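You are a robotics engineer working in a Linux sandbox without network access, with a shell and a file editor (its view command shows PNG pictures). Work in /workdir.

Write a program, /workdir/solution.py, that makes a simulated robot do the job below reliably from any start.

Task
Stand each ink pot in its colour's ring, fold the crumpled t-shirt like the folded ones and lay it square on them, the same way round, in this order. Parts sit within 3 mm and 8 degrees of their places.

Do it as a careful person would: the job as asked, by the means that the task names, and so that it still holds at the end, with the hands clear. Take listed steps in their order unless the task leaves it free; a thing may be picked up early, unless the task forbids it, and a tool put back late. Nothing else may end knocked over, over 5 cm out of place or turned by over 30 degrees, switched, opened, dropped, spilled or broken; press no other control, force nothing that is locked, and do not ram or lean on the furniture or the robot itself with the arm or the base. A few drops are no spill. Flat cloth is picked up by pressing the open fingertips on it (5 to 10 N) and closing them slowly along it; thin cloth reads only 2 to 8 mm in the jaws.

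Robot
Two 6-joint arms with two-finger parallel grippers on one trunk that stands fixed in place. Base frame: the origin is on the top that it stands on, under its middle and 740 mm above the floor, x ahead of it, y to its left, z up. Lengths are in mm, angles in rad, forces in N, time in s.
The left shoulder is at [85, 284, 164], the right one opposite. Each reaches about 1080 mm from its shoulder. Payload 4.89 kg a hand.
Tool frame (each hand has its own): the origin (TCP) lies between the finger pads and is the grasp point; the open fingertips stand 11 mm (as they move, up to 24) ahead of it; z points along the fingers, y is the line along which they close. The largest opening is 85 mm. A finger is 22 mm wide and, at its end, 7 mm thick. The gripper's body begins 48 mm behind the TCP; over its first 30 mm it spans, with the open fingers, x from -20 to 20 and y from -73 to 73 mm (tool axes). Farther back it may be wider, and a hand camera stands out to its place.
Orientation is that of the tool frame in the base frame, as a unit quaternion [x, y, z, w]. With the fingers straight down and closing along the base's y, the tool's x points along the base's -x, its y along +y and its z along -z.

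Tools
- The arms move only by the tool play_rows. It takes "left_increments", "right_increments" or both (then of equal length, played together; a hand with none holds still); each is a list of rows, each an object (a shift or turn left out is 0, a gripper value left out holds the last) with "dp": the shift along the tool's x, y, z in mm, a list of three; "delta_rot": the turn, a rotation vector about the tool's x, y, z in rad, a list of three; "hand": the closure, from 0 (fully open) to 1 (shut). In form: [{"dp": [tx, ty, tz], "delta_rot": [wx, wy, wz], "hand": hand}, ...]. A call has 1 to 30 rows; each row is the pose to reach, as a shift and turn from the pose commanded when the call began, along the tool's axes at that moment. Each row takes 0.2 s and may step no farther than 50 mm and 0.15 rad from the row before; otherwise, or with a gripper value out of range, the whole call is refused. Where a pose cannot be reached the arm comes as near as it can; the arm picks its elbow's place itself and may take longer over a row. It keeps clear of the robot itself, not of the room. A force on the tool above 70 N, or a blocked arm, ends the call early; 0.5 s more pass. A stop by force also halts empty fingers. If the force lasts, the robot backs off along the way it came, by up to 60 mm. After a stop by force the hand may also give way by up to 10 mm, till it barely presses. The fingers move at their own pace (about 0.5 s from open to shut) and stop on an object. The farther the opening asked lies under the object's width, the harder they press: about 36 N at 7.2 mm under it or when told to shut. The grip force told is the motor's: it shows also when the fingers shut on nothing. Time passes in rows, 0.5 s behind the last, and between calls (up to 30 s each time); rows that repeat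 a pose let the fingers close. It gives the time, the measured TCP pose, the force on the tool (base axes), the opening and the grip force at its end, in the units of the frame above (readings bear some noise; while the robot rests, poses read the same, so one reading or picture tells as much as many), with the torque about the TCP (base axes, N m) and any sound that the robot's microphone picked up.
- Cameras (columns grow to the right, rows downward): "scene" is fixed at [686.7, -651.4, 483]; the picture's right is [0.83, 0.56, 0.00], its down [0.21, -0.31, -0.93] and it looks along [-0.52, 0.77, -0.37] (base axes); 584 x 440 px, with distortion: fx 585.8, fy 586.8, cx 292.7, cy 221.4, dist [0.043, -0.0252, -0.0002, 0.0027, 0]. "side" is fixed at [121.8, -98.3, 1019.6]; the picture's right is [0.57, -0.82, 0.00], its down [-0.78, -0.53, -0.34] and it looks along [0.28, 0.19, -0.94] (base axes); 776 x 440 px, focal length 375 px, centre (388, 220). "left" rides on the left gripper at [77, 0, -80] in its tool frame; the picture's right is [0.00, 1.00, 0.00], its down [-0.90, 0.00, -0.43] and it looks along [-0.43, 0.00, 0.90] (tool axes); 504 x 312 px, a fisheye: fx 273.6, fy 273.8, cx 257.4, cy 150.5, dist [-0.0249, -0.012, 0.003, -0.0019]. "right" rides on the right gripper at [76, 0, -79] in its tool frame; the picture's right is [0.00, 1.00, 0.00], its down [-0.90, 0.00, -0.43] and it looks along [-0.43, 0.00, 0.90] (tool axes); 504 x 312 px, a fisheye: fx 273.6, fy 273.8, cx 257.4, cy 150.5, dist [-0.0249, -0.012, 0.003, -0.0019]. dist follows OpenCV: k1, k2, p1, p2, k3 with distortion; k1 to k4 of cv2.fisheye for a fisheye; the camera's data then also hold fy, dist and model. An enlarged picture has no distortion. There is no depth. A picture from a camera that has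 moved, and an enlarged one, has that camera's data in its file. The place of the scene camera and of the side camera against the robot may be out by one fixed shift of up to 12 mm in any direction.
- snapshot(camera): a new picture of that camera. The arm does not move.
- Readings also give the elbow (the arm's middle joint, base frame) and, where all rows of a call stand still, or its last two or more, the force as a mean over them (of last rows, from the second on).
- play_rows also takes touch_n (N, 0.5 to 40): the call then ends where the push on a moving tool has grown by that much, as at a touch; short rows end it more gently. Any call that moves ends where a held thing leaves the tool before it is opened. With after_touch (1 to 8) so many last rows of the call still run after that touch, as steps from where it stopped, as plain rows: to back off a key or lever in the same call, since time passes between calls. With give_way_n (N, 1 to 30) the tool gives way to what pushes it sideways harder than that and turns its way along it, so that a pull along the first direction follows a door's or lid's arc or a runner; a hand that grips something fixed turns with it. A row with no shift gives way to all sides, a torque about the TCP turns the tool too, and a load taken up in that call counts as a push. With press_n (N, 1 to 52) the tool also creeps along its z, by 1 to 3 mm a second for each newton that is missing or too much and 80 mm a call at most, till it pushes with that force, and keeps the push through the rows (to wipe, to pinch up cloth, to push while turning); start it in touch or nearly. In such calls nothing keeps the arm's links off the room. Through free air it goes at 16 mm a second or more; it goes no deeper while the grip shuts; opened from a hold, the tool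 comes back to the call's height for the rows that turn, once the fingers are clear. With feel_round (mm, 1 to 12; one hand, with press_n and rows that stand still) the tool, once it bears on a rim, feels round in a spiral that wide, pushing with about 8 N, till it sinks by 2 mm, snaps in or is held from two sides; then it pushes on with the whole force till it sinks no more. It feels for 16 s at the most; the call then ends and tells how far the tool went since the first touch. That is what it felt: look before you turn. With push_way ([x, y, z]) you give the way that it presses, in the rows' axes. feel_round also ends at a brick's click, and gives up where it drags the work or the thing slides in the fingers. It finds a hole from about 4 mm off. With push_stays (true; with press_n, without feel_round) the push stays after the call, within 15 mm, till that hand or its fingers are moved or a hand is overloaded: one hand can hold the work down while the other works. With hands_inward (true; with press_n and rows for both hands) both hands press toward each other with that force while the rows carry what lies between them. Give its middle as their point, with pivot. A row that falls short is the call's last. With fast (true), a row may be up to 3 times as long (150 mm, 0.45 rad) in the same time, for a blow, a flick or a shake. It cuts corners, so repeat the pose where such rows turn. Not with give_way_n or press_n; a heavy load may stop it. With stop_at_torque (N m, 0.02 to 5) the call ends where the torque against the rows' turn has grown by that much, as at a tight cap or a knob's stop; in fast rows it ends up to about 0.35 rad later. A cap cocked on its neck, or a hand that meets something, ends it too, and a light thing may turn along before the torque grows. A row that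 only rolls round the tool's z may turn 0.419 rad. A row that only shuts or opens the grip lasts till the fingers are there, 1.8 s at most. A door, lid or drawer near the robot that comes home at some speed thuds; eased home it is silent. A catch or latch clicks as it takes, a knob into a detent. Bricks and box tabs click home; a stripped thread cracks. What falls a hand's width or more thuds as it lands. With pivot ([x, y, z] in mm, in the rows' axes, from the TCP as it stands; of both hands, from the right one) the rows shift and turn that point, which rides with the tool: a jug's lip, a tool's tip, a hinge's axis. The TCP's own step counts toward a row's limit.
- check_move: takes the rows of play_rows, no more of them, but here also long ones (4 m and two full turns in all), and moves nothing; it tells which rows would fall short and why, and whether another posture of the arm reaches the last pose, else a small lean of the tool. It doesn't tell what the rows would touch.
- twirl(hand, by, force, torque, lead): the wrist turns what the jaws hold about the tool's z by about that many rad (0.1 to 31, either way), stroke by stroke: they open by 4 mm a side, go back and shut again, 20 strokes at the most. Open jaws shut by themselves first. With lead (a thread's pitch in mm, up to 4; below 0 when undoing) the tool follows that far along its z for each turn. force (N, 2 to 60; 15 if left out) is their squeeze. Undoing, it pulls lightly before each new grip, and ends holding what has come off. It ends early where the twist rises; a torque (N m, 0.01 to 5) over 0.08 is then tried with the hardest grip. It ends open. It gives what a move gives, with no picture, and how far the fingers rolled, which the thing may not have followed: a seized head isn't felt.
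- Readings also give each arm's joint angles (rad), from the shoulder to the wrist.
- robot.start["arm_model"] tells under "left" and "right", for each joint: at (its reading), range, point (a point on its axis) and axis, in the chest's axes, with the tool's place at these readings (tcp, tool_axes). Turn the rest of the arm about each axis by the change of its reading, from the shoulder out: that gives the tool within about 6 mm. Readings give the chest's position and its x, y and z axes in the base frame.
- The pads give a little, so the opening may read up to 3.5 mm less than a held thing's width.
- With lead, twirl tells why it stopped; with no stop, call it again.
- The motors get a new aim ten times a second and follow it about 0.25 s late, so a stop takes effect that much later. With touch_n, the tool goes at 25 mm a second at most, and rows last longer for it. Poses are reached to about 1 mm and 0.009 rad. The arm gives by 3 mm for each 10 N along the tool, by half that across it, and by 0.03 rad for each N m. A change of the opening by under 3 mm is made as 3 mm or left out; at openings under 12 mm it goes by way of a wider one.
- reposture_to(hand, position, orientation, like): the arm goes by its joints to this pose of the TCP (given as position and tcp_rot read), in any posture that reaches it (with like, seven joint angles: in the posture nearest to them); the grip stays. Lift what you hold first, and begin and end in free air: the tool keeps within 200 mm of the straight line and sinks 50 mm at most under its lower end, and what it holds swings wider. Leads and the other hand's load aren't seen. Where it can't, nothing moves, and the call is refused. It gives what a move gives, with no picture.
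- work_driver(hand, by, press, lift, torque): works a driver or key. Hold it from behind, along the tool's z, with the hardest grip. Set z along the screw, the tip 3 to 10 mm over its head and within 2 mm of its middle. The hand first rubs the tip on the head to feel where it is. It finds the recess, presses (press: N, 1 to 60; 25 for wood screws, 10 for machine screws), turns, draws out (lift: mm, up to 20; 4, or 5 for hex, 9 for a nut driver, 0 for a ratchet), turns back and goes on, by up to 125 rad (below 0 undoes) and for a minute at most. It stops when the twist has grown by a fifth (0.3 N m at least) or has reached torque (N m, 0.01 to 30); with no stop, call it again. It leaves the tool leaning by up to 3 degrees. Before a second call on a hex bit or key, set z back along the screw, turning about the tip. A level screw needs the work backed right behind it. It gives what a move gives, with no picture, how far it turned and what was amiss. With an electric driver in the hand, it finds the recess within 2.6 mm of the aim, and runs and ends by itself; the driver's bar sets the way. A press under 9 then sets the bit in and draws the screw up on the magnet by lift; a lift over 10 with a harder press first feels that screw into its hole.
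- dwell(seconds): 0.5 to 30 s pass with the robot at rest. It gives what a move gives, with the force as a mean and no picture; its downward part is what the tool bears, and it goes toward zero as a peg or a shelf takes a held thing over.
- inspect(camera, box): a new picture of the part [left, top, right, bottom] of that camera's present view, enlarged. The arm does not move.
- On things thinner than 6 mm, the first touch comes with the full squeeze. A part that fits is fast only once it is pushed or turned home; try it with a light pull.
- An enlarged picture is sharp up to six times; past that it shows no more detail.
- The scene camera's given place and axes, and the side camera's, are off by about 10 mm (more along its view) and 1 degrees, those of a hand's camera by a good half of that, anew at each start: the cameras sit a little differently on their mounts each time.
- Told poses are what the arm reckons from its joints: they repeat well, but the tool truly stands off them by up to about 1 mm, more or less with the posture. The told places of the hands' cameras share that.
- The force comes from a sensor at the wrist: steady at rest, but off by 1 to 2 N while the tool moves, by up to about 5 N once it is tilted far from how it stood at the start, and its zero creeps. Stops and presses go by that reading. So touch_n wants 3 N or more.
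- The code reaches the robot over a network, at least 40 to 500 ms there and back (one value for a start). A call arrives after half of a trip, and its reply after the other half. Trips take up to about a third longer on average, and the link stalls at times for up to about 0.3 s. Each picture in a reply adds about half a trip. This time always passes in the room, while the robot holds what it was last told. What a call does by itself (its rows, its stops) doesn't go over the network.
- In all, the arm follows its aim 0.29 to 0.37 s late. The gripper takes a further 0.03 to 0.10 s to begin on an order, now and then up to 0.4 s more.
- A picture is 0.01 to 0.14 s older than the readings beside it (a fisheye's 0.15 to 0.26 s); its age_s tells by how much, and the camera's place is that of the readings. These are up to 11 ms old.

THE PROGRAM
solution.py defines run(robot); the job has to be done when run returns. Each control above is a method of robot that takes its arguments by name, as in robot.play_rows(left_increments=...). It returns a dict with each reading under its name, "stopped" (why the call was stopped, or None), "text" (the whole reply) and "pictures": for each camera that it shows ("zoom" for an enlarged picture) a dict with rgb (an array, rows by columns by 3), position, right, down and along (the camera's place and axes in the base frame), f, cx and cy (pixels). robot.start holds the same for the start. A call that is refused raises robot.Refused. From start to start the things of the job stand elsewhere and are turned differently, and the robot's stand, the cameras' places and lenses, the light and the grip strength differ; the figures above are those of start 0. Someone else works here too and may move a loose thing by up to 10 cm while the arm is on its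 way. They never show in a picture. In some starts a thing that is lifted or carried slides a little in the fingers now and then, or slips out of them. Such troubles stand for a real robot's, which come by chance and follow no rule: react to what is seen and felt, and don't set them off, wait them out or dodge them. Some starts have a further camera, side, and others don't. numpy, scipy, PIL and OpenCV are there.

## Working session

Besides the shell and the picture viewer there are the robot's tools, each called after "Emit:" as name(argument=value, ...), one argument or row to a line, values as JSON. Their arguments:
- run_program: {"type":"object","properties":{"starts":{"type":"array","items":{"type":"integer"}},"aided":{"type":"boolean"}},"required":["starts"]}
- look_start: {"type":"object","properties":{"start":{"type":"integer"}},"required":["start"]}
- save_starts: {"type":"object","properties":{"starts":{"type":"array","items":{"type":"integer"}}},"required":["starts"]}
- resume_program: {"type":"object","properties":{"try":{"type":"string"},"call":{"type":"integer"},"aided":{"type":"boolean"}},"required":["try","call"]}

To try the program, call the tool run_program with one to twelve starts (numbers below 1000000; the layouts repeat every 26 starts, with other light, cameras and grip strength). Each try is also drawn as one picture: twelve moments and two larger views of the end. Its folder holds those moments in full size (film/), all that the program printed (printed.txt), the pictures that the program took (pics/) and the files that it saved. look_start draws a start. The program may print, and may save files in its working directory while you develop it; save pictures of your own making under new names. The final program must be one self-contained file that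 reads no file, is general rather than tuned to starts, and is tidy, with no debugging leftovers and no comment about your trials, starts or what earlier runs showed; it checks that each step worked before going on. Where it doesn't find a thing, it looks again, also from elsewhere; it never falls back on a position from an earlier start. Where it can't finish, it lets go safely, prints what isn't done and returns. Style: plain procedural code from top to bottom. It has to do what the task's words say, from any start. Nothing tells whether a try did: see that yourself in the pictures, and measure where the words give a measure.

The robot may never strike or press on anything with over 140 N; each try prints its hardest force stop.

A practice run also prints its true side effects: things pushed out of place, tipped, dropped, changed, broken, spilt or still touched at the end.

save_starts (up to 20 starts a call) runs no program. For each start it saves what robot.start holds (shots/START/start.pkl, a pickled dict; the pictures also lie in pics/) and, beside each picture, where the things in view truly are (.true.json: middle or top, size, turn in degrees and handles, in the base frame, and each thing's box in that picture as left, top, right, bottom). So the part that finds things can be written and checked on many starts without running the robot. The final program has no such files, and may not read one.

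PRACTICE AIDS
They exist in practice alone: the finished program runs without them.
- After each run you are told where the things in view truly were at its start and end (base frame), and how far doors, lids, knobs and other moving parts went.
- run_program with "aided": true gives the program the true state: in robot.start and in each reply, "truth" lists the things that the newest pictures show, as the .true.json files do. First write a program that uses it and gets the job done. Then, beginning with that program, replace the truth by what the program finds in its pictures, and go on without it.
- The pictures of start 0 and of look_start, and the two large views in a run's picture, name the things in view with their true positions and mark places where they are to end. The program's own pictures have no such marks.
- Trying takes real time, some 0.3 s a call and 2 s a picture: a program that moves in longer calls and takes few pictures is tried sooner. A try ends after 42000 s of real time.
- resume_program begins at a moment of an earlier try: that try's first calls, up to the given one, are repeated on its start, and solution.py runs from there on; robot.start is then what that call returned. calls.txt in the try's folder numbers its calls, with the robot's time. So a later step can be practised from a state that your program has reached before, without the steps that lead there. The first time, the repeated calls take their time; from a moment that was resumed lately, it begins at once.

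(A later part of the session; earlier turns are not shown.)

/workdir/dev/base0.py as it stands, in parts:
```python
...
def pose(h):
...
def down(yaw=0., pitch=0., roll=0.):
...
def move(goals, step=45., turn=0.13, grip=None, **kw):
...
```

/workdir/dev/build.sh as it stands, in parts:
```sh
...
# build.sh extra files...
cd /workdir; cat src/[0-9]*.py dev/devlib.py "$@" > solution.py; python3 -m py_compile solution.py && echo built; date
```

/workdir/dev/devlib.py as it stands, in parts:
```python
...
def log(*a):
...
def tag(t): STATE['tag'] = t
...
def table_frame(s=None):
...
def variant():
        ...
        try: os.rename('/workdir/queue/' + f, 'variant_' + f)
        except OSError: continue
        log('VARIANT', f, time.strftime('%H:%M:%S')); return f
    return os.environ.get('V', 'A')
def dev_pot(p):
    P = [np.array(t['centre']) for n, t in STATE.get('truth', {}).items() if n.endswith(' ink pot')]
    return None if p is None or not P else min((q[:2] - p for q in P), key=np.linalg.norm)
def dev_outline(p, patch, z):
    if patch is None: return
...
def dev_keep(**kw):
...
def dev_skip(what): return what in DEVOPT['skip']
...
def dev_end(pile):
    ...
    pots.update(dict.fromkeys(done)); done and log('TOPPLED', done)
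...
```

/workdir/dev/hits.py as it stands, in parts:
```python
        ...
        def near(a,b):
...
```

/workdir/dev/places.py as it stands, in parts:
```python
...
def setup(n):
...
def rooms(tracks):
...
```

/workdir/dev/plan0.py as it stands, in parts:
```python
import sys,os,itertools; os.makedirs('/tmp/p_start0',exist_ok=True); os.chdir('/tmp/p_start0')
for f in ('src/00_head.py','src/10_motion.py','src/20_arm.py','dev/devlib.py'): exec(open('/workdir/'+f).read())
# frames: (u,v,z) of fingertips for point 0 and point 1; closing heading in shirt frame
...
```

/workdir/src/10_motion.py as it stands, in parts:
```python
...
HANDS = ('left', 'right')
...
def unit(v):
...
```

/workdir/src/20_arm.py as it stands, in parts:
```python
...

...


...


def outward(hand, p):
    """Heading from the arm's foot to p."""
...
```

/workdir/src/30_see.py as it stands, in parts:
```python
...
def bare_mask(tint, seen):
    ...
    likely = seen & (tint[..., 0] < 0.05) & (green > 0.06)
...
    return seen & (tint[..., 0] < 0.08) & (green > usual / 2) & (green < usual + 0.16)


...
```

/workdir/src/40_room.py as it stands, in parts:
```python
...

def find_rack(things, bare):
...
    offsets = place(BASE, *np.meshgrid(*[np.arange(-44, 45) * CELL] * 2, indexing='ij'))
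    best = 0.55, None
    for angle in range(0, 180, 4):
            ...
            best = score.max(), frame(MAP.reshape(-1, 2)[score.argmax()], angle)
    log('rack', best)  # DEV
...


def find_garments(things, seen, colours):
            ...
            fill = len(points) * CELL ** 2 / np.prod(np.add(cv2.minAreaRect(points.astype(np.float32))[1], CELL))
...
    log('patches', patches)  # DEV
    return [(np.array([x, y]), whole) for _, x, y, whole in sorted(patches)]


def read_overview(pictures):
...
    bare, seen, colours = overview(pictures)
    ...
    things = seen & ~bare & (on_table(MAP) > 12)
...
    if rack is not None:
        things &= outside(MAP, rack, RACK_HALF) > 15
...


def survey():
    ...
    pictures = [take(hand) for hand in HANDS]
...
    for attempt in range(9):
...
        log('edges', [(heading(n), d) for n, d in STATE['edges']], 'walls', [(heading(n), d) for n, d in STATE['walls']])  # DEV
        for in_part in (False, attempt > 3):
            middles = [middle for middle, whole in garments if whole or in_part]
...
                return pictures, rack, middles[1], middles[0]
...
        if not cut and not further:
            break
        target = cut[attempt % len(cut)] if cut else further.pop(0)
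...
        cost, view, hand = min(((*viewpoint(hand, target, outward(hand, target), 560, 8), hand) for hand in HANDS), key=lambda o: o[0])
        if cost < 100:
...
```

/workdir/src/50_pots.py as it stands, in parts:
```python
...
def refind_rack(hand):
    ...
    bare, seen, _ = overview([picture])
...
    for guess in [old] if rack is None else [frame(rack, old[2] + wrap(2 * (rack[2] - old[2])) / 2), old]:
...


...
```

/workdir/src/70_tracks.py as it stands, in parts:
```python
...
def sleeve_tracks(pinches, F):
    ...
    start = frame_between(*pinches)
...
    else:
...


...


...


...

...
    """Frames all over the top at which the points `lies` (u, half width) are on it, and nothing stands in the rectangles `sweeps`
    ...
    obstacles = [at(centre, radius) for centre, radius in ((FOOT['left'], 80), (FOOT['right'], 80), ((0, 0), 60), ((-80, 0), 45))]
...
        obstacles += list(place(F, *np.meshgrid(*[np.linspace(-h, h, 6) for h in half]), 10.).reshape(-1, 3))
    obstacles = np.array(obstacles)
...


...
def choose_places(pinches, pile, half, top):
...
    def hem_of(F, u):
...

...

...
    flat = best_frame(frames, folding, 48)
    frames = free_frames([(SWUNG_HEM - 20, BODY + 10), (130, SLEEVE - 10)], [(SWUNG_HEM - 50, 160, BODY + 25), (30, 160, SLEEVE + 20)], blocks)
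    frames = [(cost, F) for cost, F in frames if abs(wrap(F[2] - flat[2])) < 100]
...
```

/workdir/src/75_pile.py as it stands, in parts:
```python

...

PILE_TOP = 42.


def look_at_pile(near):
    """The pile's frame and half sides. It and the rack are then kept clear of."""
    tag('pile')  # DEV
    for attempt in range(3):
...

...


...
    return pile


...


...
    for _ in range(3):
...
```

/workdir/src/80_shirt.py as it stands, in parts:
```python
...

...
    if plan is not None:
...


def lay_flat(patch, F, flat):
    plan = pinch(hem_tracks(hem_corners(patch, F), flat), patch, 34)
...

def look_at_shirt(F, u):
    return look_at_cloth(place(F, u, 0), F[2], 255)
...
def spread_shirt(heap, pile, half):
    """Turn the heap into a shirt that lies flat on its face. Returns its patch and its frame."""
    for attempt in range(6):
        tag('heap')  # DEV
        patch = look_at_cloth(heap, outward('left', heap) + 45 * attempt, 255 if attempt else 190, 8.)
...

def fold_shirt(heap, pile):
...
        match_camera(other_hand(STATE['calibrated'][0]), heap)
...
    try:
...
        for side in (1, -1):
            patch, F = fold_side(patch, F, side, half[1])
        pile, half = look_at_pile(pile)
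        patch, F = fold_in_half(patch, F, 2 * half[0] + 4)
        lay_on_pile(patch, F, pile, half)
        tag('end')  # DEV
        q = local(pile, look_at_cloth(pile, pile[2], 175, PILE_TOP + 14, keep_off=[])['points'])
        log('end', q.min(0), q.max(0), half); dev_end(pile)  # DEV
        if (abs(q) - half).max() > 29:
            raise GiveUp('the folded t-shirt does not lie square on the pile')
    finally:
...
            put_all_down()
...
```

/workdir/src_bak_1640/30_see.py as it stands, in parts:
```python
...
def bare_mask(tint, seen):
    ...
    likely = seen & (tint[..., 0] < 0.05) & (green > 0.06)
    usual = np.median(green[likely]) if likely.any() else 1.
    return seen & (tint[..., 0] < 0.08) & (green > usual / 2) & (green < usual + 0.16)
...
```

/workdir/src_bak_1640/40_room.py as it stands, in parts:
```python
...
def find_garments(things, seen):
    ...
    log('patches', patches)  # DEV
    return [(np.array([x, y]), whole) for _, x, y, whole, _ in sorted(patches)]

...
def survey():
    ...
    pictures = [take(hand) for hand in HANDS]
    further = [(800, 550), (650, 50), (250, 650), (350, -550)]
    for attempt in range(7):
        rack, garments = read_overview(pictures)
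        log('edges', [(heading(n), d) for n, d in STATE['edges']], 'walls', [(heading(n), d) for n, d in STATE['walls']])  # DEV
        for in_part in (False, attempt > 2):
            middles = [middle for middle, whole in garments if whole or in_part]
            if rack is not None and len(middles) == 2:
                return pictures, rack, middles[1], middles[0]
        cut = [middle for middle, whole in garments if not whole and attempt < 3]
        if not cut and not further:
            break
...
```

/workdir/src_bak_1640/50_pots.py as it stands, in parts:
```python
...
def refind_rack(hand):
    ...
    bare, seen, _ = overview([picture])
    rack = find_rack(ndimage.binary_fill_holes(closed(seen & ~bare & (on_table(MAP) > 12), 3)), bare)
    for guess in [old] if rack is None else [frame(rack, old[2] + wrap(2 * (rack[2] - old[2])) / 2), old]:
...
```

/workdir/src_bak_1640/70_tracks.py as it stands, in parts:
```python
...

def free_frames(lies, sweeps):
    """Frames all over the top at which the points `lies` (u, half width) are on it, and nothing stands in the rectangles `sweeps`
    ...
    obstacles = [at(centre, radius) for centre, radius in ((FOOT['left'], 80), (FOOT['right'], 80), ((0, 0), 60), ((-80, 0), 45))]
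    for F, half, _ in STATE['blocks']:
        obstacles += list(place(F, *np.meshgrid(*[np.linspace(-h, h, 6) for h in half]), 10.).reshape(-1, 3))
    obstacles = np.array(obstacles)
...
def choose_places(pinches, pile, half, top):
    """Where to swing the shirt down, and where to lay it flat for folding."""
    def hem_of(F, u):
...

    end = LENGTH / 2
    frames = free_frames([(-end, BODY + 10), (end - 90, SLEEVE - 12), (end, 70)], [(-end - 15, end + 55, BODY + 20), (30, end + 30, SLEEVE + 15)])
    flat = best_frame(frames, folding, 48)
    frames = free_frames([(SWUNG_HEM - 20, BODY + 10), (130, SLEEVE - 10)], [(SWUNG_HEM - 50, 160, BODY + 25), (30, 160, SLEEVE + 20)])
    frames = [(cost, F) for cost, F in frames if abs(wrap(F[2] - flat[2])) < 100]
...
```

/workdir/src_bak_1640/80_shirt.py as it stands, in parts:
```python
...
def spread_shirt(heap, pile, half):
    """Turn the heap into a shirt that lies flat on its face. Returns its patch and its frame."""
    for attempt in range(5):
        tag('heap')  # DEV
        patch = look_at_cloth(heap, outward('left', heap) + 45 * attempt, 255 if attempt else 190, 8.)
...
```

```bash
cd /workdir; export OMP_NUM_THREADS=1
python3 - <<'E'
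def sub(p,*pairs):
    s=open(p).read()
    for a,b in pairs:
        assert s.count(a)==1,(p,a,s.count(a))
        s=s.replace(a,b)
    open(p,'w').write(s)
sub('src/30_see.py',("usual = np.median(green[likely]) if likely.any() else 1.","usual = np.median(green[likely]) if likely.sum() > 0.15 * seen.sum() else -TOP_TINT.mean()"))
sub('src/40_room.py',
 ('''def find_rack(things, bare, least=0.55):
    """The frame of the long block that has bare top along both of its sides, if at least this much of it shows so."""''',
  '''def find_rack(things, bare):
    """The frame of the long block that has bare top along both of its sides, or None, and whether that is beyond doubt."""'''),
 ("best = least, None","best = 0.55, None"),
 ("    log('rack', best)  # DEV\n    return best[1]","    log('rack', best)  # DEV\n    return best[1], best[0] > 0.75"),
 ('''            sharpness = np.median(steps[ndimage.binary_dilation(labels == k) & border])
            patches.append((-fill, *points.mean(0), seen[border].mean() > 0.9, 100 * sharpness))
''','''            if np.median(steps[ndimage.binary_dilation(labels == k) & border]) > 0.06:
                patches.append((-fill, *points.mean(0), seen[border].mean() > 0.9))
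'''),
 ("for _, x, y, whole, _ in sorted(patches)","for _, x, y, whole in sorted(patches)"),
 ('''def read_overview(pictures, least):
    """Note the edges and walls; returns the rack's frame and the garments."""''','''def read_overview(pictures):
    """Note the edges and walls; returns the rack's frame, whether that is sure, and the garments."""'''),
 ("rack = find_rack(ndimage.binary_fill_holes(closed(things, 3)), bare, least)","rack, sure = find_rack(ndimage.binary_fill_holes(closed(things, 3)), bare)"),
 ("return rack, find_garments(things, seen, colours)","return rack, sure, find_garments(things, seen, colours)"),
 ('''    further = [(800, 550), (650, 50), (250, 650), (350, -550)]
    for attempt in range(7):
        rack, garments = read_overview(pictures, 0.75 if attempt < 5 else 0.55)
''','''    further, targets = [(800, 550), (650, 50), (250, 650), (350, -550)], []
    for attempt in range(9):
        rack, sure, garments = read_overview(pictures)
        doubtful = [rack] if rack is not None and not sure and all(distance(rack, target) > 80 for target in targets) else []
'''),
 ("            if rack is not None and len(middles) == 2:","            if rack is not None and not doubtful and len(middles) == 2:"),
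 ('''        cut = [middle for middle, whole in garments if not whole and attempt < 3]
''','''        cut = doubtful or [middle for middle, whole in garments if not whole and attempt < 4]
'''),
 ('''else further.pop(0)
''','''else further.pop(0)
        targets.append(target)
'''),
 ("in (False, attempt > 2):","in (False, attempt > 3):"))
sub('src/50_pots.py',("rack = find_rack(ndimage.binary_fill_holes(closed(seen & ~bare & (on_table(MAP) > 12), 3)), bare)","rack, _ = find_rack(ndimage.binary_fill_holes(closed(seen & ~bare & (on_table(MAP) > 12), 3)), bare)"))

sub('src/70_tracks.py',
 ('''    pairs = [[np.r_[x, y, z, closing] for x, y, closing in pinches] for z in (0.5, 45)]
    return weave(pairs + abreast(start, [(20, 150)], 160, 90) + abreast(start, [(0, 360)], SLEEVE - 25, 90) + abreast(F, SWING, SLEEVE, 90))
''','''    pairs = [[np.r_[x, y, z, closing] for x, y, closing in pinches] for z in (0.5, 45)] + abreast(start, [(20, 150)], 160, 90)
    if outside(np.linspace(start, F, 10), STATE['rack'], RACK_HALF).min() < 40:           # the hem has to pass over the pots
        pairs += abreast(start, [(0, 430)], SLEEVE - 25, 90) + abreast(F, [(SWING[0][0], 430)], SLEEVE, 90)
    else:
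        pairs += abreast(start, [(0, 360)], SLEEVE - 25, 90)
    return weave(pairs + abreast(F, SWING, SLEEVE, 90))


def passing_tracks(pinch, side, goal):
    """One hand draws the left (1) or the right (-1) sleeve out over the table to this place, while the other stays at rest."""
    end = np.r_[goal, pinch[2] + wrap(heading(goal - pinch[:2]) - 90 * side - pinch[2])]
    way = [(0, 0.5), (0, 22), (0.2, 25), (0.4, 25), (0.6, 25), (0.8, 25), (1, 20), (1, 8)]
    idle = rest_pose(far_hand(pinch))[0]
    return [[np.insert(pinch + share * (end - pinch), 2, z) for share, z in way],
            [np.r_[at(idle, IDLE_HEIGHT), outward(far_hand(pinch), idle) + 90]] * len(way)]


def passing_place(pinch):
    """Where the far hand can take a sleeve that lies out of its reach: on the way to that arm, and short of the rack."""
    foot = FOOT[far_hand(pinch)][:2]
    spots = np.linspace(pinch[:2], foot + 890 * unit(pinch[:2] - foot), 40)
    return spots[np.minimum.accumulate(outside(spots, STATE['rack'], RACK_HALF)) > min(100, outside(pinch, STATE['rack'], RACK_HALF) - 1)][-1]
'''),
 ('''def free_frames(lies, sweeps):''','''def free_frames(lies, sweeps, blocks):'''),
 ("    for F, half, _ in STATE['blocks']:\n        obstacles +=","    for F, half, _ in blocks:\n        obstacles +="),
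 ('''    """Where to swing the shirt down, and where to lay it flat for folding."""''','''    """Where to swing the shirt down, and where to lay it flat for folding. pile: where that will lie when the shirt is laid on it."""'''),
 ("    end = LENGTH / 2\n","    end, blocks = LENGTH / 2, STATE['blocks'] + [(pile, half, top)]\n"),
 ("(30, end + 30, SLEEVE + 15)])","(30, end + 30, SLEEVE + 15)], blocks)"),
 ("(30, 160, SLEEVE + 20)])","(30, 160, SLEEVE + 20)], blocks)"))
sub('src/20_arm.py',('''def outward(hand, p):''','''def far_hand(spot):
    return max(HANDS, key=lambda hand: distance(spot, FOOT[hand]))


def far_reach(spot):
    """How far a place is from the foot of the arm that has farther to go."""
    return distance(spot, FOOT[far_hand(spot)])


def outward(hand, p):'''))

s=open('src/80_shirt.py').read()
a=s.index('def look_at_pile('); b=s.index('def look_at_shirt('); look=s[a:b]; s=s[:a]+s[b:]
s=s.replace("PILE_TOP = 42.\n\n\n","\n",1)
open('src/80_shirt.py','w').write(s)
open('src/75_pile.py','w').write('''

# ---------------------------------------------------------------- the pile; one that only one hand can reach is drawn near and pushed back

PILE_TOP = 42.


'''+look+'''def facing(pile, spot):
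    """The pile's frame, turned by quarter turns till u points most nearly to this spot."""
    return frame(pile, pile[2] + 90 * np.round(wrap(heading(spot[:2] - pile[:2]) - pile[2]) / 90))


def berth_of(pile, half):
    """Where both hands can lay the shirt on the pile: at its own place, or straight on from there toward the robot, short of the rack."""
    lane = facing(pile, FOOT[far_hand(pile)])
    for u in np.arange(0, 800, 5) if far_reach(pile) > 1150 else ():
        if far_reach(place(lane, u, 0)) < 1040 or outside(place(lane, u + half[1], 0), STATE['rack'], RACK_HALF) < 95:
            return frame(place(lane, u, 0), pile[2])
    return pile


def sliding(frames, u, z, turns, pitches):
    """A hand, and its poses with the fingertips at (u, 0, z) in each of these frames, leaning along u as little as the arm allows."""
    hand, options = other_hand(far_hand(frames[0])), []
    STATE['blocks'] = STATE['blocks'][:1]
    for turn in turns:
        for flip, sign in ((0, 1), (180, -1)):
            for first in pitches:
                for last in pitches:
                    poses = [tip_pose(place(F, u, 0, z), down(F[2] + turn + flip, sign * pitch))
                             for F, pitch in zip(frames, np.linspace(first, last, len(frames)))]
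                    room = room_alone(hand, *zip(*poses, raised(poses[0], 70), raised(poses[-1], 70))).min()
                    options.append((crowding(room) + abs(turn) / 5 + abs(first - pitches[0]) + abs(last - pitches[0]), room, poses))
    cost, room, poses = min(options, key=lambda option: option[0])
    log('sliding', hand, cost, room, [np.r_[p, 57 * R[:, 2], 57 * R[2, 0]] for p, R in (poses[0], poses[-1])])  # DEV
    if room < TIGHT:
        raise GiveUp('the pile is out of reach')
    return hand, poses


def fetch_pile(pile, half, berth):
    """Press the shut fingertips lightly on the pile, ahead of its middle so that it trails straight, and draw it to its berth."""
    for _ in range(3):
        tag('fetch')  # DEV
        away = heading(pile[:2] - berth[:2])
        hand, poses = sliding(np.linspace(frame(pile, away), frame(berth, away), 8), 36 - half[1], PILE_TOP, (0, 15, -15, 30, -30), (20, 30, 38, 45, 52))
        travel_alone(hand, raised(poses[0], 50), opening=0)
        if move({hand: [raised(poses[0], -14)]}, 14, touch_n=5):
            depth = pose(hand)[0][2] - poses[0][0][2] - 4
            move({hand: [raised(pose_, depth) for pose_ in poses[:1] * 2 + poses]}, 16)
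        move({hand: [raised(pose(hand), 70)]})
        pile, half = look_at_pile(berth if distance(pile, berth) < 200 else place(frame(berth, away), 40, 0))
        log('FETCHED', pile, 'for', berth); dev_piles()  # DEV
        if local(frame(berth, away), pile)[0] < 30:
            return pile, half
    raise GiveUp('the pile could not be drawn within reach of both hands')


def see_stack(near):
    """The frame of the pile with the shirt on it, to within quarter turns."""
    return find_pile(look_at_cloth(near, near[2], 190, PILE_TOP + 4, keep_off=[]))[0]


def push_pile_back(pile, half, home):
    """Push the pile back to its place with both fingertips against the foot of its near side."""
    for _ in range(4):
        tag('return')  # DEV
        if distance(pile, home) < 30:
            return
        start = facing(pile, home)
        end = frame(home, start[2] + wrap(4 * (home[2] - start[2])) / 4)
        frames = np.vstack([frame(place(start, -25, 0), start[2]), np.linspace(start, end, 8)])
        hand, poses = sliding(frames, -half[1] - 12, 3, (0,), (35, 28, 42, 48))
        poses = [(p + 13 * R[:, 2], R) for p, R in poses]                     # open fingers are shorter than shut ones
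        travel_alone(hand, raised(poses[0], 80), opening=OPENING)
        if not move({hand: poses[:1]}, 14, touch_n=5):
            move({hand: poses[1:]}, [7] + [14] * 7)
            pile = frame(pile[:2] + (pose(hand)[0] - poses[1][0])[:2], end[2])
        p, R = pose(hand)
        move({hand: [(p - at(20 * direction(end[2]), -3), R), (p - at(20 * direction(end[2]), -90), R)]}, 25)
        pile = see_stack(pile)
        log('RETURNED', pile, 'for', home); dev_piles()  # DEV
    if distance(pile, home) > 45:
        raise GiveUp('the pile could not be pushed back to its place')
''')
sub('src/80_shirt.py',
 ('''def lay_flat(patch, F, flat):''','''def pass_sleeve(patch, pinches):
    """Draw the nearer sleeve to where the far hand can take it."""
    k = int(far_reach(pinches[1]) < far_reach(pinches[0]))
    plan = pinch(passing_tracks(pinches[k], 1 - 2 * k, passing_place(pinches[k])), patch, 48)
    if plan is not None:
        let_go(45) if follow(plan, slice(1, None), 25) else set_down()


def lay_flat(patch, F, flat):'''),
 ('''    for attempt in range(5):
        tag('heap')  # DEV''','''    for attempt in range(6):
        tag('heap')  # DEV'''),
 ('''            continue
        where, flat = choose_places''','''            continue
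        log('sleeves', pinches, [far_reach(pinch) for pinch in pinches]); dev_keep(patch=patch, pinches=pinches)  # DEV
        if min(map(far_reach, pinches)) > 1000:
            pass_sleeve(patch, pinches)
            continue
        if dev_skip('swing'): raise GiveUp('DEV STOP')  # DEV
        where, flat = choose_places'''))
s=open('src/80_shirt.py').read()
a=s.index('def fold_shirt(')
s=s[:a]+'''def fold_shirt(heap, pile):
    home, half = look_at_pile(pile)
    pile, berth = home, berth_of(home, half)
    log('home', home, 2 * half, 'berth', berth); dev_piles()  # DEV
    if len(STATE['calibrated']) == 1 and far_reach(heap) < 1000:
        match_camera(other_hand(STATE['calibrated'][0]), heap)
    patch, F = spread_shirt(heap, berth, half)
    try:
        if berth is not home:
            home, half = look_at_pile(home)
            pile = berth
            pile, half = fetch_pile(home, half, berth_of(home, half))
        for side in (1, -1):
            patch, F = fold_side(patch, F, side, half[1])
        pile, half = look_at_pile(pile)
        patch, F = fold_in_half(patch, F, 2 * half[0] + 4)
        lay_on_pile(patch, F, pile, half)
        tag('end')  # DEV
        q = local(pile, look_at_cloth(pile, pile[2], 175, PILE_TOP + 14, keep_off=[])['points'])
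        log('end', q.min(0), q.max(0), half); dev_end(pile)  # DEV
        if (abs(q) - half).max() > 29:
            raise GiveUp('the folded t-shirt does not lie square on the pile')
    finally:
        if far_reach(home) > 1150:
            put_all_down()
            push_pile_back(pile, half, home)
'''
open('src/80_shirt.py','w').write(s)
open('dev/devlib.py','a').write('''def dev_piles():
    T = table_frame(); t = [t for t in (STATE['reading'].get('truth') or []) if t['name'].startswith('folded')]
    log('   piles (t)', [(local(T, x['centre']), x['centre'][2], x['yaw'] - T[2]) for x in t])
''')
E
cat > /tmp/f1.py <<'E'
__name__='x'; exec(open('/workdir/dev/places.py').read()); os.environ['QUIET']='1'
def twist(plan):
    out=[]
    for a,b in zip(plan['left'],plan['right']):
        d=unit(a[0]+TIP*a[1][:,2]-b[0]-TIP*b[1][:,2]); out.append([np.degrees(np.arcsin(R[:,2]@d)) for _,R in (a,b)])
    return np.array(out)
for n in map(int,sys.argv[1:]):
    t0=time.time(); pinches,home,half=setup(n); T=table_frame(n); tt=lambda F:np.r_[local(T,F),wrap(F[2]-T[2])].round().tolist()
    berth=berth_of(home,half); print(n,'berth',tt(berth),far_reach(berth),'pinches',[tt(p) for p in pinches],[round(far_reach(p)) for p in pinches])
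    if min(map(far_reach,pinches))>1000:
        k=int(far_reach(pinches[1])<far_reach(pinches[0])); goal=passing_place(pinches[k]); tr=passing_tracks(pinches[k],1-2*k,goal)
        pinches[k]=np.delete(tr[0][-1],2); print('  pass',k,tt(pinches[k]),far_reach(goal),rooms(tr))
    B=list(STATE['blocks']); os.environ['QUIET']=''
    away=heading(home[:2]-berth[:2]); sliding(np.linspace(frame(home,away),frame(berth,away),8),36-half[1],42,(0,15,-15,30,-30),(20,30,38,45,52))
    start=facing(berth,home); sliding(np.vstack([frame(place(start,-25,0),start[2]),np.linspace(start,frame(home,start[2]),8)]),-half[1]-12,3,(0,),(35,28,42,48))
    STATE['blocks']=B; os.environ['QUIET']='1'
    try: swung,flat=choose_places(pinches,berth,half,42.)
    except GiveUp as e: print(n,'GIVEUP',e); continue
    t1=time.time()-t0; hem=[place(swung,SWUNG_HEM,s*152)[:2] for s in (1,-1)]; holds=[(20-215,152),(110,192)]
    pk=packet_tracks(flat,berth,half,42.); t=twist(plan_grips(pk,folded=True)[1])
    print('  ',tt(swung),tt(flat),[rooms(t) for t in (sleeve_tracks(pinches,swung),hem_tracks(hem,flat),side_tracks(flat,1,holds,91),side_tracks(flat,-1,holds,91),half_tracks(frame(place(flat,215,0),flat[2]),[(-438,66),(-438,-66)],218),pk)],int(t1),(t[-7:]-t[0]).T.round().astype(int).tolist(),flush=True)
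E
timeout 500 python3 /tmp/f1.py 2 12 1
```

```text
2 berth [371.0, 75.0, -179.0] 1036.7587234451535 pinches [[336.0, 319.0, -83.0], [325.0, 96.0, 58.0]] [1283, 1064]
  pass 1 [346.0, -40.0, 9.0] 925.7108252370109 (0, 54)
sliding left 21.0 52.6 [[1029.1, 733.0, 67.7, 30.1, 18.1, -44.9, -35.1], [659.6, 348.0, 68.3, 16.7, 10.0, -53.6, -19.5]]
sliding left 50.0 18.9 [[608.1, 291.6, 29.4, 18.6, 19.2, -50.3, 26.8], [998.9, 696.2, 29.0, 22.7, 23.5, -46.7, 32.7]]
2 GIVEUP there is no place where both arms can work the t-shirt and bring it to the pile
12 berth [372.0, 40.0, -179.0] 1051.1001760795305 pinches [[320.0, 343.0, -65.0], [377.0, 128.0, 76.0]] [1359, 1138]
  pass 1 [394.0, -43.0, 6.0] 966.4348335426349 (0, 54)
sliding left 35.0 38.8 [[1060.6, 765.9, 65.4, 38.5, 23.1, -35.1, -44.9], [670.3, 357.8, 68.3, 16.7, 10.0, -53.6, -19.5]]
sliding left 77.2 16.1 [[618.8, 301.4, 29.4, 18.6, 19.2, -50.3, 26.8], [1032.3, 729.6, 28.2, 26.5, 27.4, -42.4, 38.1]]
   [387.0, -463.0, -5.0] [344.0, -442.0, -5.0] [(95, 27), (47, 30), (75, 24), (992, -1), (822, 1), (44, 30)] 47 [[13, 12, 12, 12, 11, 11, 11], [36, 23, 23, 24, 11, 11, 11]]
1 berth [365.0, 425.0, -179.0] 1038.1031139522115 pinches [[349.0, 331.0, -40.0], [493.0, 161.0, 101.0]] [947, 766]
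sliding left 0.0 51.2 [[789.1, 487.8, 68.3, 13.5, 14.0, -53.6, -19.5], [657.1, 351.1, 68.3, 13.5, 14.0, -53.6, -19.5]]
sliding left 0.0 39.0 [[602.5, 294.6, 29.0, 22.7, 23.5, -46.7, -32.7], [751.9, 449.2, 29.0, 22.7, 23.5, -46.7, -32.7]]
   [344.0, 126.0, 85.0] [344.0, 105.0, -5.0] [(53, 33), (75, 25), (5, 42), (175, 20), (212, 19), (35, 30)] 42 [[1, 1, 1, 0, 0, 0, 0], [11, 11, 11, -1, 0, 0, 0]]
```

```bash
cd /workdir; export OMP_NUM_THREADS=1
cat > /tmp/f2.py <<'E'
__name__='x'; exec(open('/workdir/dev/places.py').read()); os.environ['QUIET']='1'
n=int(sys.argv[1]); pinches,home,half=setup(n); T=table_frame(n); tt=lambda F:np.r_[local(T,F),wrap(F[2]-T[2])].round().astype(int).tolist()
pile=berth_of(home,half); top=42.; blocks=STATE['blocks']+[(pile,half,top)]
def hem_of(F, u): return [place(F, u, side * (HEM + 15))[:2] for side in (1, -1)]
def folding(F):
    holds = [(20 - LENGTH / 2, BODY - 5), (LENGTH / 2 - CUFF, BODY + 35)]
    return ([side_tracks(F, side, holds, half[1]) for side in (1, -1)] + [half_tracks(frame(place(F, LENGTH / 2, 0), F[2]), [(-LENGTH - 8, HOLD - 6), (-LENGTH - 8, 6 - HOLD)], 2 * half[0]), packet_tracks(F, pile, half, top), hem_tracks(hem_of(F, SWUNG_HEM), F)])
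end=LENGTH/2
frames = free_frames([(-end, BODY + 10), (end - 90, SLEEVE - 12), (end, 70)], [(-end - 15, end + 55, BODY + 20), (30, end + 30, SLEEVE + 15)], blocks)
frames=[(c,F) for c,F in frames if far_reach(F)<900 and -680<local(T,F)[1]<-200]
import collections; by=collections.defaultdict(list)
for c,F in frames: by[int(F[2])].append((c,F))
for a,L in sorted(by.items()):
    q=np.array([tt(F) for c,F in L]); print('heading',a,'t',q[0,2],len(L),q[:,:2].min(0),q[:,:2].max(0),'mincost',int(min(c for c,F in L)))
    if not -125<=q[0,2]<=125: continue
    chosen=[]
    for c,F in sorted(L,key=lambda o:20*o[0]+sum(strain(t) for t in folding(o[1]))):
        if len(chosen)<4 and all(distance(F,G)>44 for G in chosen):
            chosen.append(F); out=[]
            for tr in folding(F):
                cost,plan=plan_grips(tr,12); out.append(None if plan is None else (int(cost),int(room_of(plan))))
            print('    ',tt(F),int(c),out,flush=True)
E
timeout 400 python3 /tmp/f2.py 2
```

```text
heading -90 t -45 3 [ 344 -541] [ 344 -499] mincost 481
     [344, -499, -45] 580 [(12, 29), None, (645, 10), (232, 22), (607, 13)]
heading -80 t -35 10 [ 313 -541] [ 344 -478] mincost 102
     [344, -478, -35] 324 [(70, 24), None, (638, 11), (169, 24), (284, 20)]
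     [334, -531, -35] 186 [(34, 27), None, (609, 11), (229, 23), (535, 15)]
heading -70 t -25 28 [ 217 -520] [ 344 -414] mincost 6
     [344, -478, -25] 315 [(33, 27), None, (367, 17), (126, 24), (199, 23)]
     [302, -456, -25] 104 [(155, 19), None, (1814, -13), (77, 28), (227, 21)]
     [313, -509, -25] 185 [(52, 27), None, (841, 5), (138, 25), (273, 23)]
     [260, -435, -25] 230 [(51, 30), None, (3029, -28), (68, 28), (592, 13)]
heading -60 t -15 44 [ 207 -499] [ 344 -414] mincost 0
     [344, -435, -15] 440 [(122, 23), None, (646, 5), (64, 27), (112, 26)]
     [323, -478, -15] 45 [(71, 26), None, (814, 3), (78, 28), (196, 22)]
     [291, -425, -15] 235 [(53, 30), None, (2877, -26), (48, 30), (279, 19)]
     [270, -467, -15] 39 [(90, 32), None, (3140, -33), (69, 27), (358, 19)]
heading -50 t -5 29 [ 207 -478] [ 344 -435] mincost 39
     [344, -435, -5] 353 [(136, 21), None, (494, 11), (49, 30), (110, 25)]
     [313, -467, -5] 125 [(52, 30), None, (1114, -1), (64, 27), (239, 21)]
     [281, -435, -5] 178 [(167, 21), None, (4076, -37), (42, 30), (225, 25)]
     [249, -467, -5] 194 [(125, 23), None, None, (64, 29), (335, 23)]
heading -40 t 5 1 [ 217 -456] [ 217 -456] mincost 447
     [217, -456, 5] 447 [(476, 13), None, None, (113, 27), (577, 15)]
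heading 50 t 95 3 [ 376 -552] [ 376 -509] mincost 306
     [376, -509, 95] 306 [(306, 19), (96, 25), None, (710, 4), None]
```

```bash
cd /workdir; export OMP_NUM_THREADS=1
cat > /tmp/f3.py <<'E'
__name__='x'; exec(open('/workdir/dev/places.py').read()); os.environ['QUIET']='1'
n=int(sys.argv[1]); pinches,home,half=setup(n); T=table_frame(n)
def parts(h,p,R):
    balls,room=arm_balls(h,p,R); m=balls[:,2:]; k=balls[:,2:FINGER_BALLS]
    return dict(joint=room,table=(k[...,2]-k[...,3]).min(1)+12,self=gap_between(balls[:,WRIST_BALLS:],balls[:,:9]),trunk=gap_between(m,TRUNK_BALLS),all=arm_room(h,p,R)[1])
holds = [(20 - LENGTH / 2, BODY - 5), (LENGTH / 2 - CUFF, BODY + 35)]
for f in [(344,-435,-5),(344,-435,-15),(344,-478,-25),(344,-414,-25)]:
    F=frame(place(T,f[0],f[1]),T[2]+f[2]); tr=side_tracks(F,-1,holds,91); print(f,F,'crossed',crossed(dict(left=tr[0][0],right=tr[1][0])))
    for h,t in zip(HANDS,tr):
        x,y,z,c=t[0]; print('  ',h,t[0],distance(t[0],FOOT[h]))
        for turn in (90,-90,70,110,-70,-110,55,125,-55,-125):
            p,R=tip_pose([x,y,z],spin(UP,c+turn)@TILTED[:11]); P=parts(h,p,R); k=P['all'].argmax()
            print('      ',turn,TILTS[k],{a:int(b[k]) for a,b in P.items()},end='')
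            print()
E
timeout 400 python3 /tmp/f3.py 2 | awk 'NR<=46'
```

```text
(344, -435, -5) [324.8  50.5 -50. ] crossed False
   left [ 93.8 111.2   0.5  40. ] 310.678978595256
       90 [32  0] {'joint': -32, 'table': 58, 'self': 183, 'trunk': 29, 'all': -32}
       -90 [-58   0] {'joint': 209, 'table': 13, 'self': 208, 'trunk': 27, 'all': -30}
       70 [10  0] {'joint': -5, 'table': 72, 'self': 147, 'trunk': 35, 'all': -38}
       110 [58  0] {'joint': -14, 'table': -4, 'self': 187, 'trunk': 56, 'all': -14}
       -70 [-58   0] {'joint': 202, 'table': 13, 'self': 187, 'trunk': 56, 'all': -11}
       -110 [-10   0] {'joint': 109, 'table': 72, 'self': 121, 'trunk': 35, 'all': -38}
       55 [10  0] {'joint': 61, 'table': 72, 'self': 155, 'trunk': 41, 'all': -40}
       125 [45  0] {'joint': 39, 'table': 27, 'self': 164, 'trunk': 67, 'all': 0}
       -55 [-58   0] {'joint': 192, 'table': 13, 'self': 171, 'trunk': 68, 'all': 4}
       -125 [-10   0] {'joint': 109, 'table': 72, 'self': 132, 'trunk': 41, 'all': -40}
   right [ 256.  -144.4    0.5   40. ] 338.1912413421637
       90 [10  0] {'joint': 77, 'table': 72, 'self': 145, 'trunk': 179, 'all': 72}
       -90 [-10   0] {'joint': 77, 'table': 72, 'self': 145, 'trunk': 179, 'all': 72}
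       70 [0 0] {'joint': 84, 'table': 71, 'self': 154, 'trunk': 189, 'all': 71}
       110 [10  0] {'joint': 95, 'table': 72, 'self': 162, 'trunk': 181, 'all': 72}
       -70 [-10   0] {'joint': 95, 'table': 72, 'self': 161, 'trunk': 179, 'all': 72}
       -110 [0 0] {'joint': 84, 'table': 71, 'self': 154, 'trunk': 177, 'all': 71}
       55 [0 0] {'joint': 84, 'table': 71, 'self': 154, 'trunk': 181, 'all': 71}
       125 [10  0] {'joint': 108, 'table': 72, 'self': 167, 'trunk': 182, 'all': 72}
       -55 [-10   0] {'joint': 108, 'table': 72, 'self': 151, 'trunk': 182, 'all': 72}
       -125 [0 0] {'joint': 84, 'table': 71, 'self': 154, 'trunk': 181, 'all': 71}
(344, -435, -15) [324.8  50.5 -60. ] crossed False
   left [107.8 150.4   0.5  30. ] 273.84345623308815
       90 [20  0] {'joint': -24, 'table': 70, 'self': 129, 'trunk': 62, 'all': -27}
       -90 [-20   0] {'joint': 121, 'table': 70, 'self': 104, 'trunk': 62, 'all': -27}
       70 [20  0] {'joint': 48, 'table': 70, 'self': 142, 'trunk': 64, 'all': -36}
       110 [20  0] {'joint': -19, 'table': 70, 'self': 115, 'trunk': 68, 'all': -19}
       -70 [-58   0] {'joint': 209, 'table': 13, 'self': 169, 'trunk': 69, 'all': -11}
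       -110 [-20   0] {'joint': 123, 'table': 70, 'self': 122, 'trunk': 64, 'all': -36}
       55 [20  0] {'joint': 106, 'table': 70, 'self': 152, 'trunk': 43, 'all': -41}
       125 [32  0] {'joint': 13, 'table': 58, 'self': 123, 'trunk': 82, 'all': -1}
       -55 [-58   0] {'joint': 204, 'table': 13, 'self': 152, 'trunk': 91, 'all': 5}
       -125 [-20   0] {'joint': 119, 'table': 70, 'self': 134, 'trunk': 54, 'all': -41}
   right [ 223.2 -129.4    0.5   30. ] 333.2334928392217
       90 [0 0] {'joint': 79, 'table': 71, 'self': 149, 'trunk': 150, 'all': 62}
       -90 [0 0] {'joint': 79, 'table': 71, 'self': 149, 'trunk': 134, 'all': 62}
       70 [0 0] {'joint': 79, 'table': 71, 'self': 149, 'trunk': 150, 'all': 62}
       110 [10  0] {'joint': 76, 'table': 72, 'self': 144, 'trunk': 166, 'all': 72}
       -70 [-10   0] {'joint': 76, 'table': 72, 'self': 144, 'trunk': 144, 'all': 72}
       -110 [0 0] {'joint': 79, 'table': 71, 'self': 149, 'trunk': 150, 'all': 62}
       55 [0 0] {'joint': 79, 'table': 71, 'self': 149, 'trunk': 142, 'all': 62}
       125 [10  0] {'joint': 89, 'table': 72, 'self': 157, 'trunk': 166, 'all': 72}
       -55 [-10   0] {'joint': 89, 'table': 72, 'self': 156, 'trunk': 144, 'all': 72}
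       -125 [0 0] {'joint': 79, 'table': 71, 'self': 149, 'trunk': 142, 'all': 62}
```

```bash
cd /workdir; ls; ls src dev; wc -l src/*; diff -rq src src_bak_1640; ls /tmp/f*.py
```

```text
__pycache__
dev
pics
runs
shots
solution.py
src
src_bak_0140
src_bak_0250
src_bak_0800
src_bak_1025
src_bak_1341
src_bak_1640
src_bak_1724
src_bak_2115
src_bak_2250
src_old
start0
view
dev:
b1.py
b32.py
b35.py
b36.py
b37.py
b38.py
b39.py
b40.py
balls.npy
base0.py
brief.sh
brute.py
build.sh
cam0.py
caps.py
devlib.py
devlib_old.py
e1.py
e2.py
e3.py
ends.py
ends2.py
env.py
fake.py
fake_old.py
fitballs.py
fl.sh
g1.py
heap.npy
hits.py
kin.py
kin0.py
m.py
mont.py
o.py
opt1.py
places.py
plan0.py
probe_gen.py
probe_run.py
probes.pkl
r33.py
r34.py
release.sh
release41.py
release42.py
resume.py
show.sh
stages.py
stages2.py
strip.py
t1.py
t2.py
t_bal.py
t_cast.py
t_hue.py
t_hue2.py
t_mask.py
t_pots.py
t_ring.py
t_survey.py
tops.py
x1.py
x2.py
x3.py
x4.py
x44.py
x5.py
x6.py
x7.py
x8.py

src:
00_head.py
10_motion.py
20_arm.py
25_plan.py
30_see.py
40_room.py
50_pots.py
60_cloth.py
70_tracks.py
75_pile.py
80_shirt.py
90_run.py
     9 src/00_head.py
   135 src/10_motion.py
    96 src/20_arm.py
   246 src/25_plan.py
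   214 src/30_see.py
   120 src/40_room.py
   497 src/50_pots.py
   182 src/60_cloth.py
   185 src/70_tracks.py
    96 src/75_pile.py
   219 src/80_shirt.py
    31 src/90_run.py
  2030 total
Files src/20_arm.py and src_bak_1640/20_arm.py differ
Files src/30_see.py and src_bak_1640/30_see.py differ
Files src/40_room.py and src_bak_1640/40_room.py differ
Files src/50_pots.py and src_bak_1640/50_pots.py differ
Files src/70_tracks.py and src_bak_1640/70_tracks.py differ
Only in src: 75_pile.py
Files src/80_shirt.py and src_bak_1640/80_shirt.py differ
/tmp/f1.py
/tmp/f2.py
/tmp/f3.py
```

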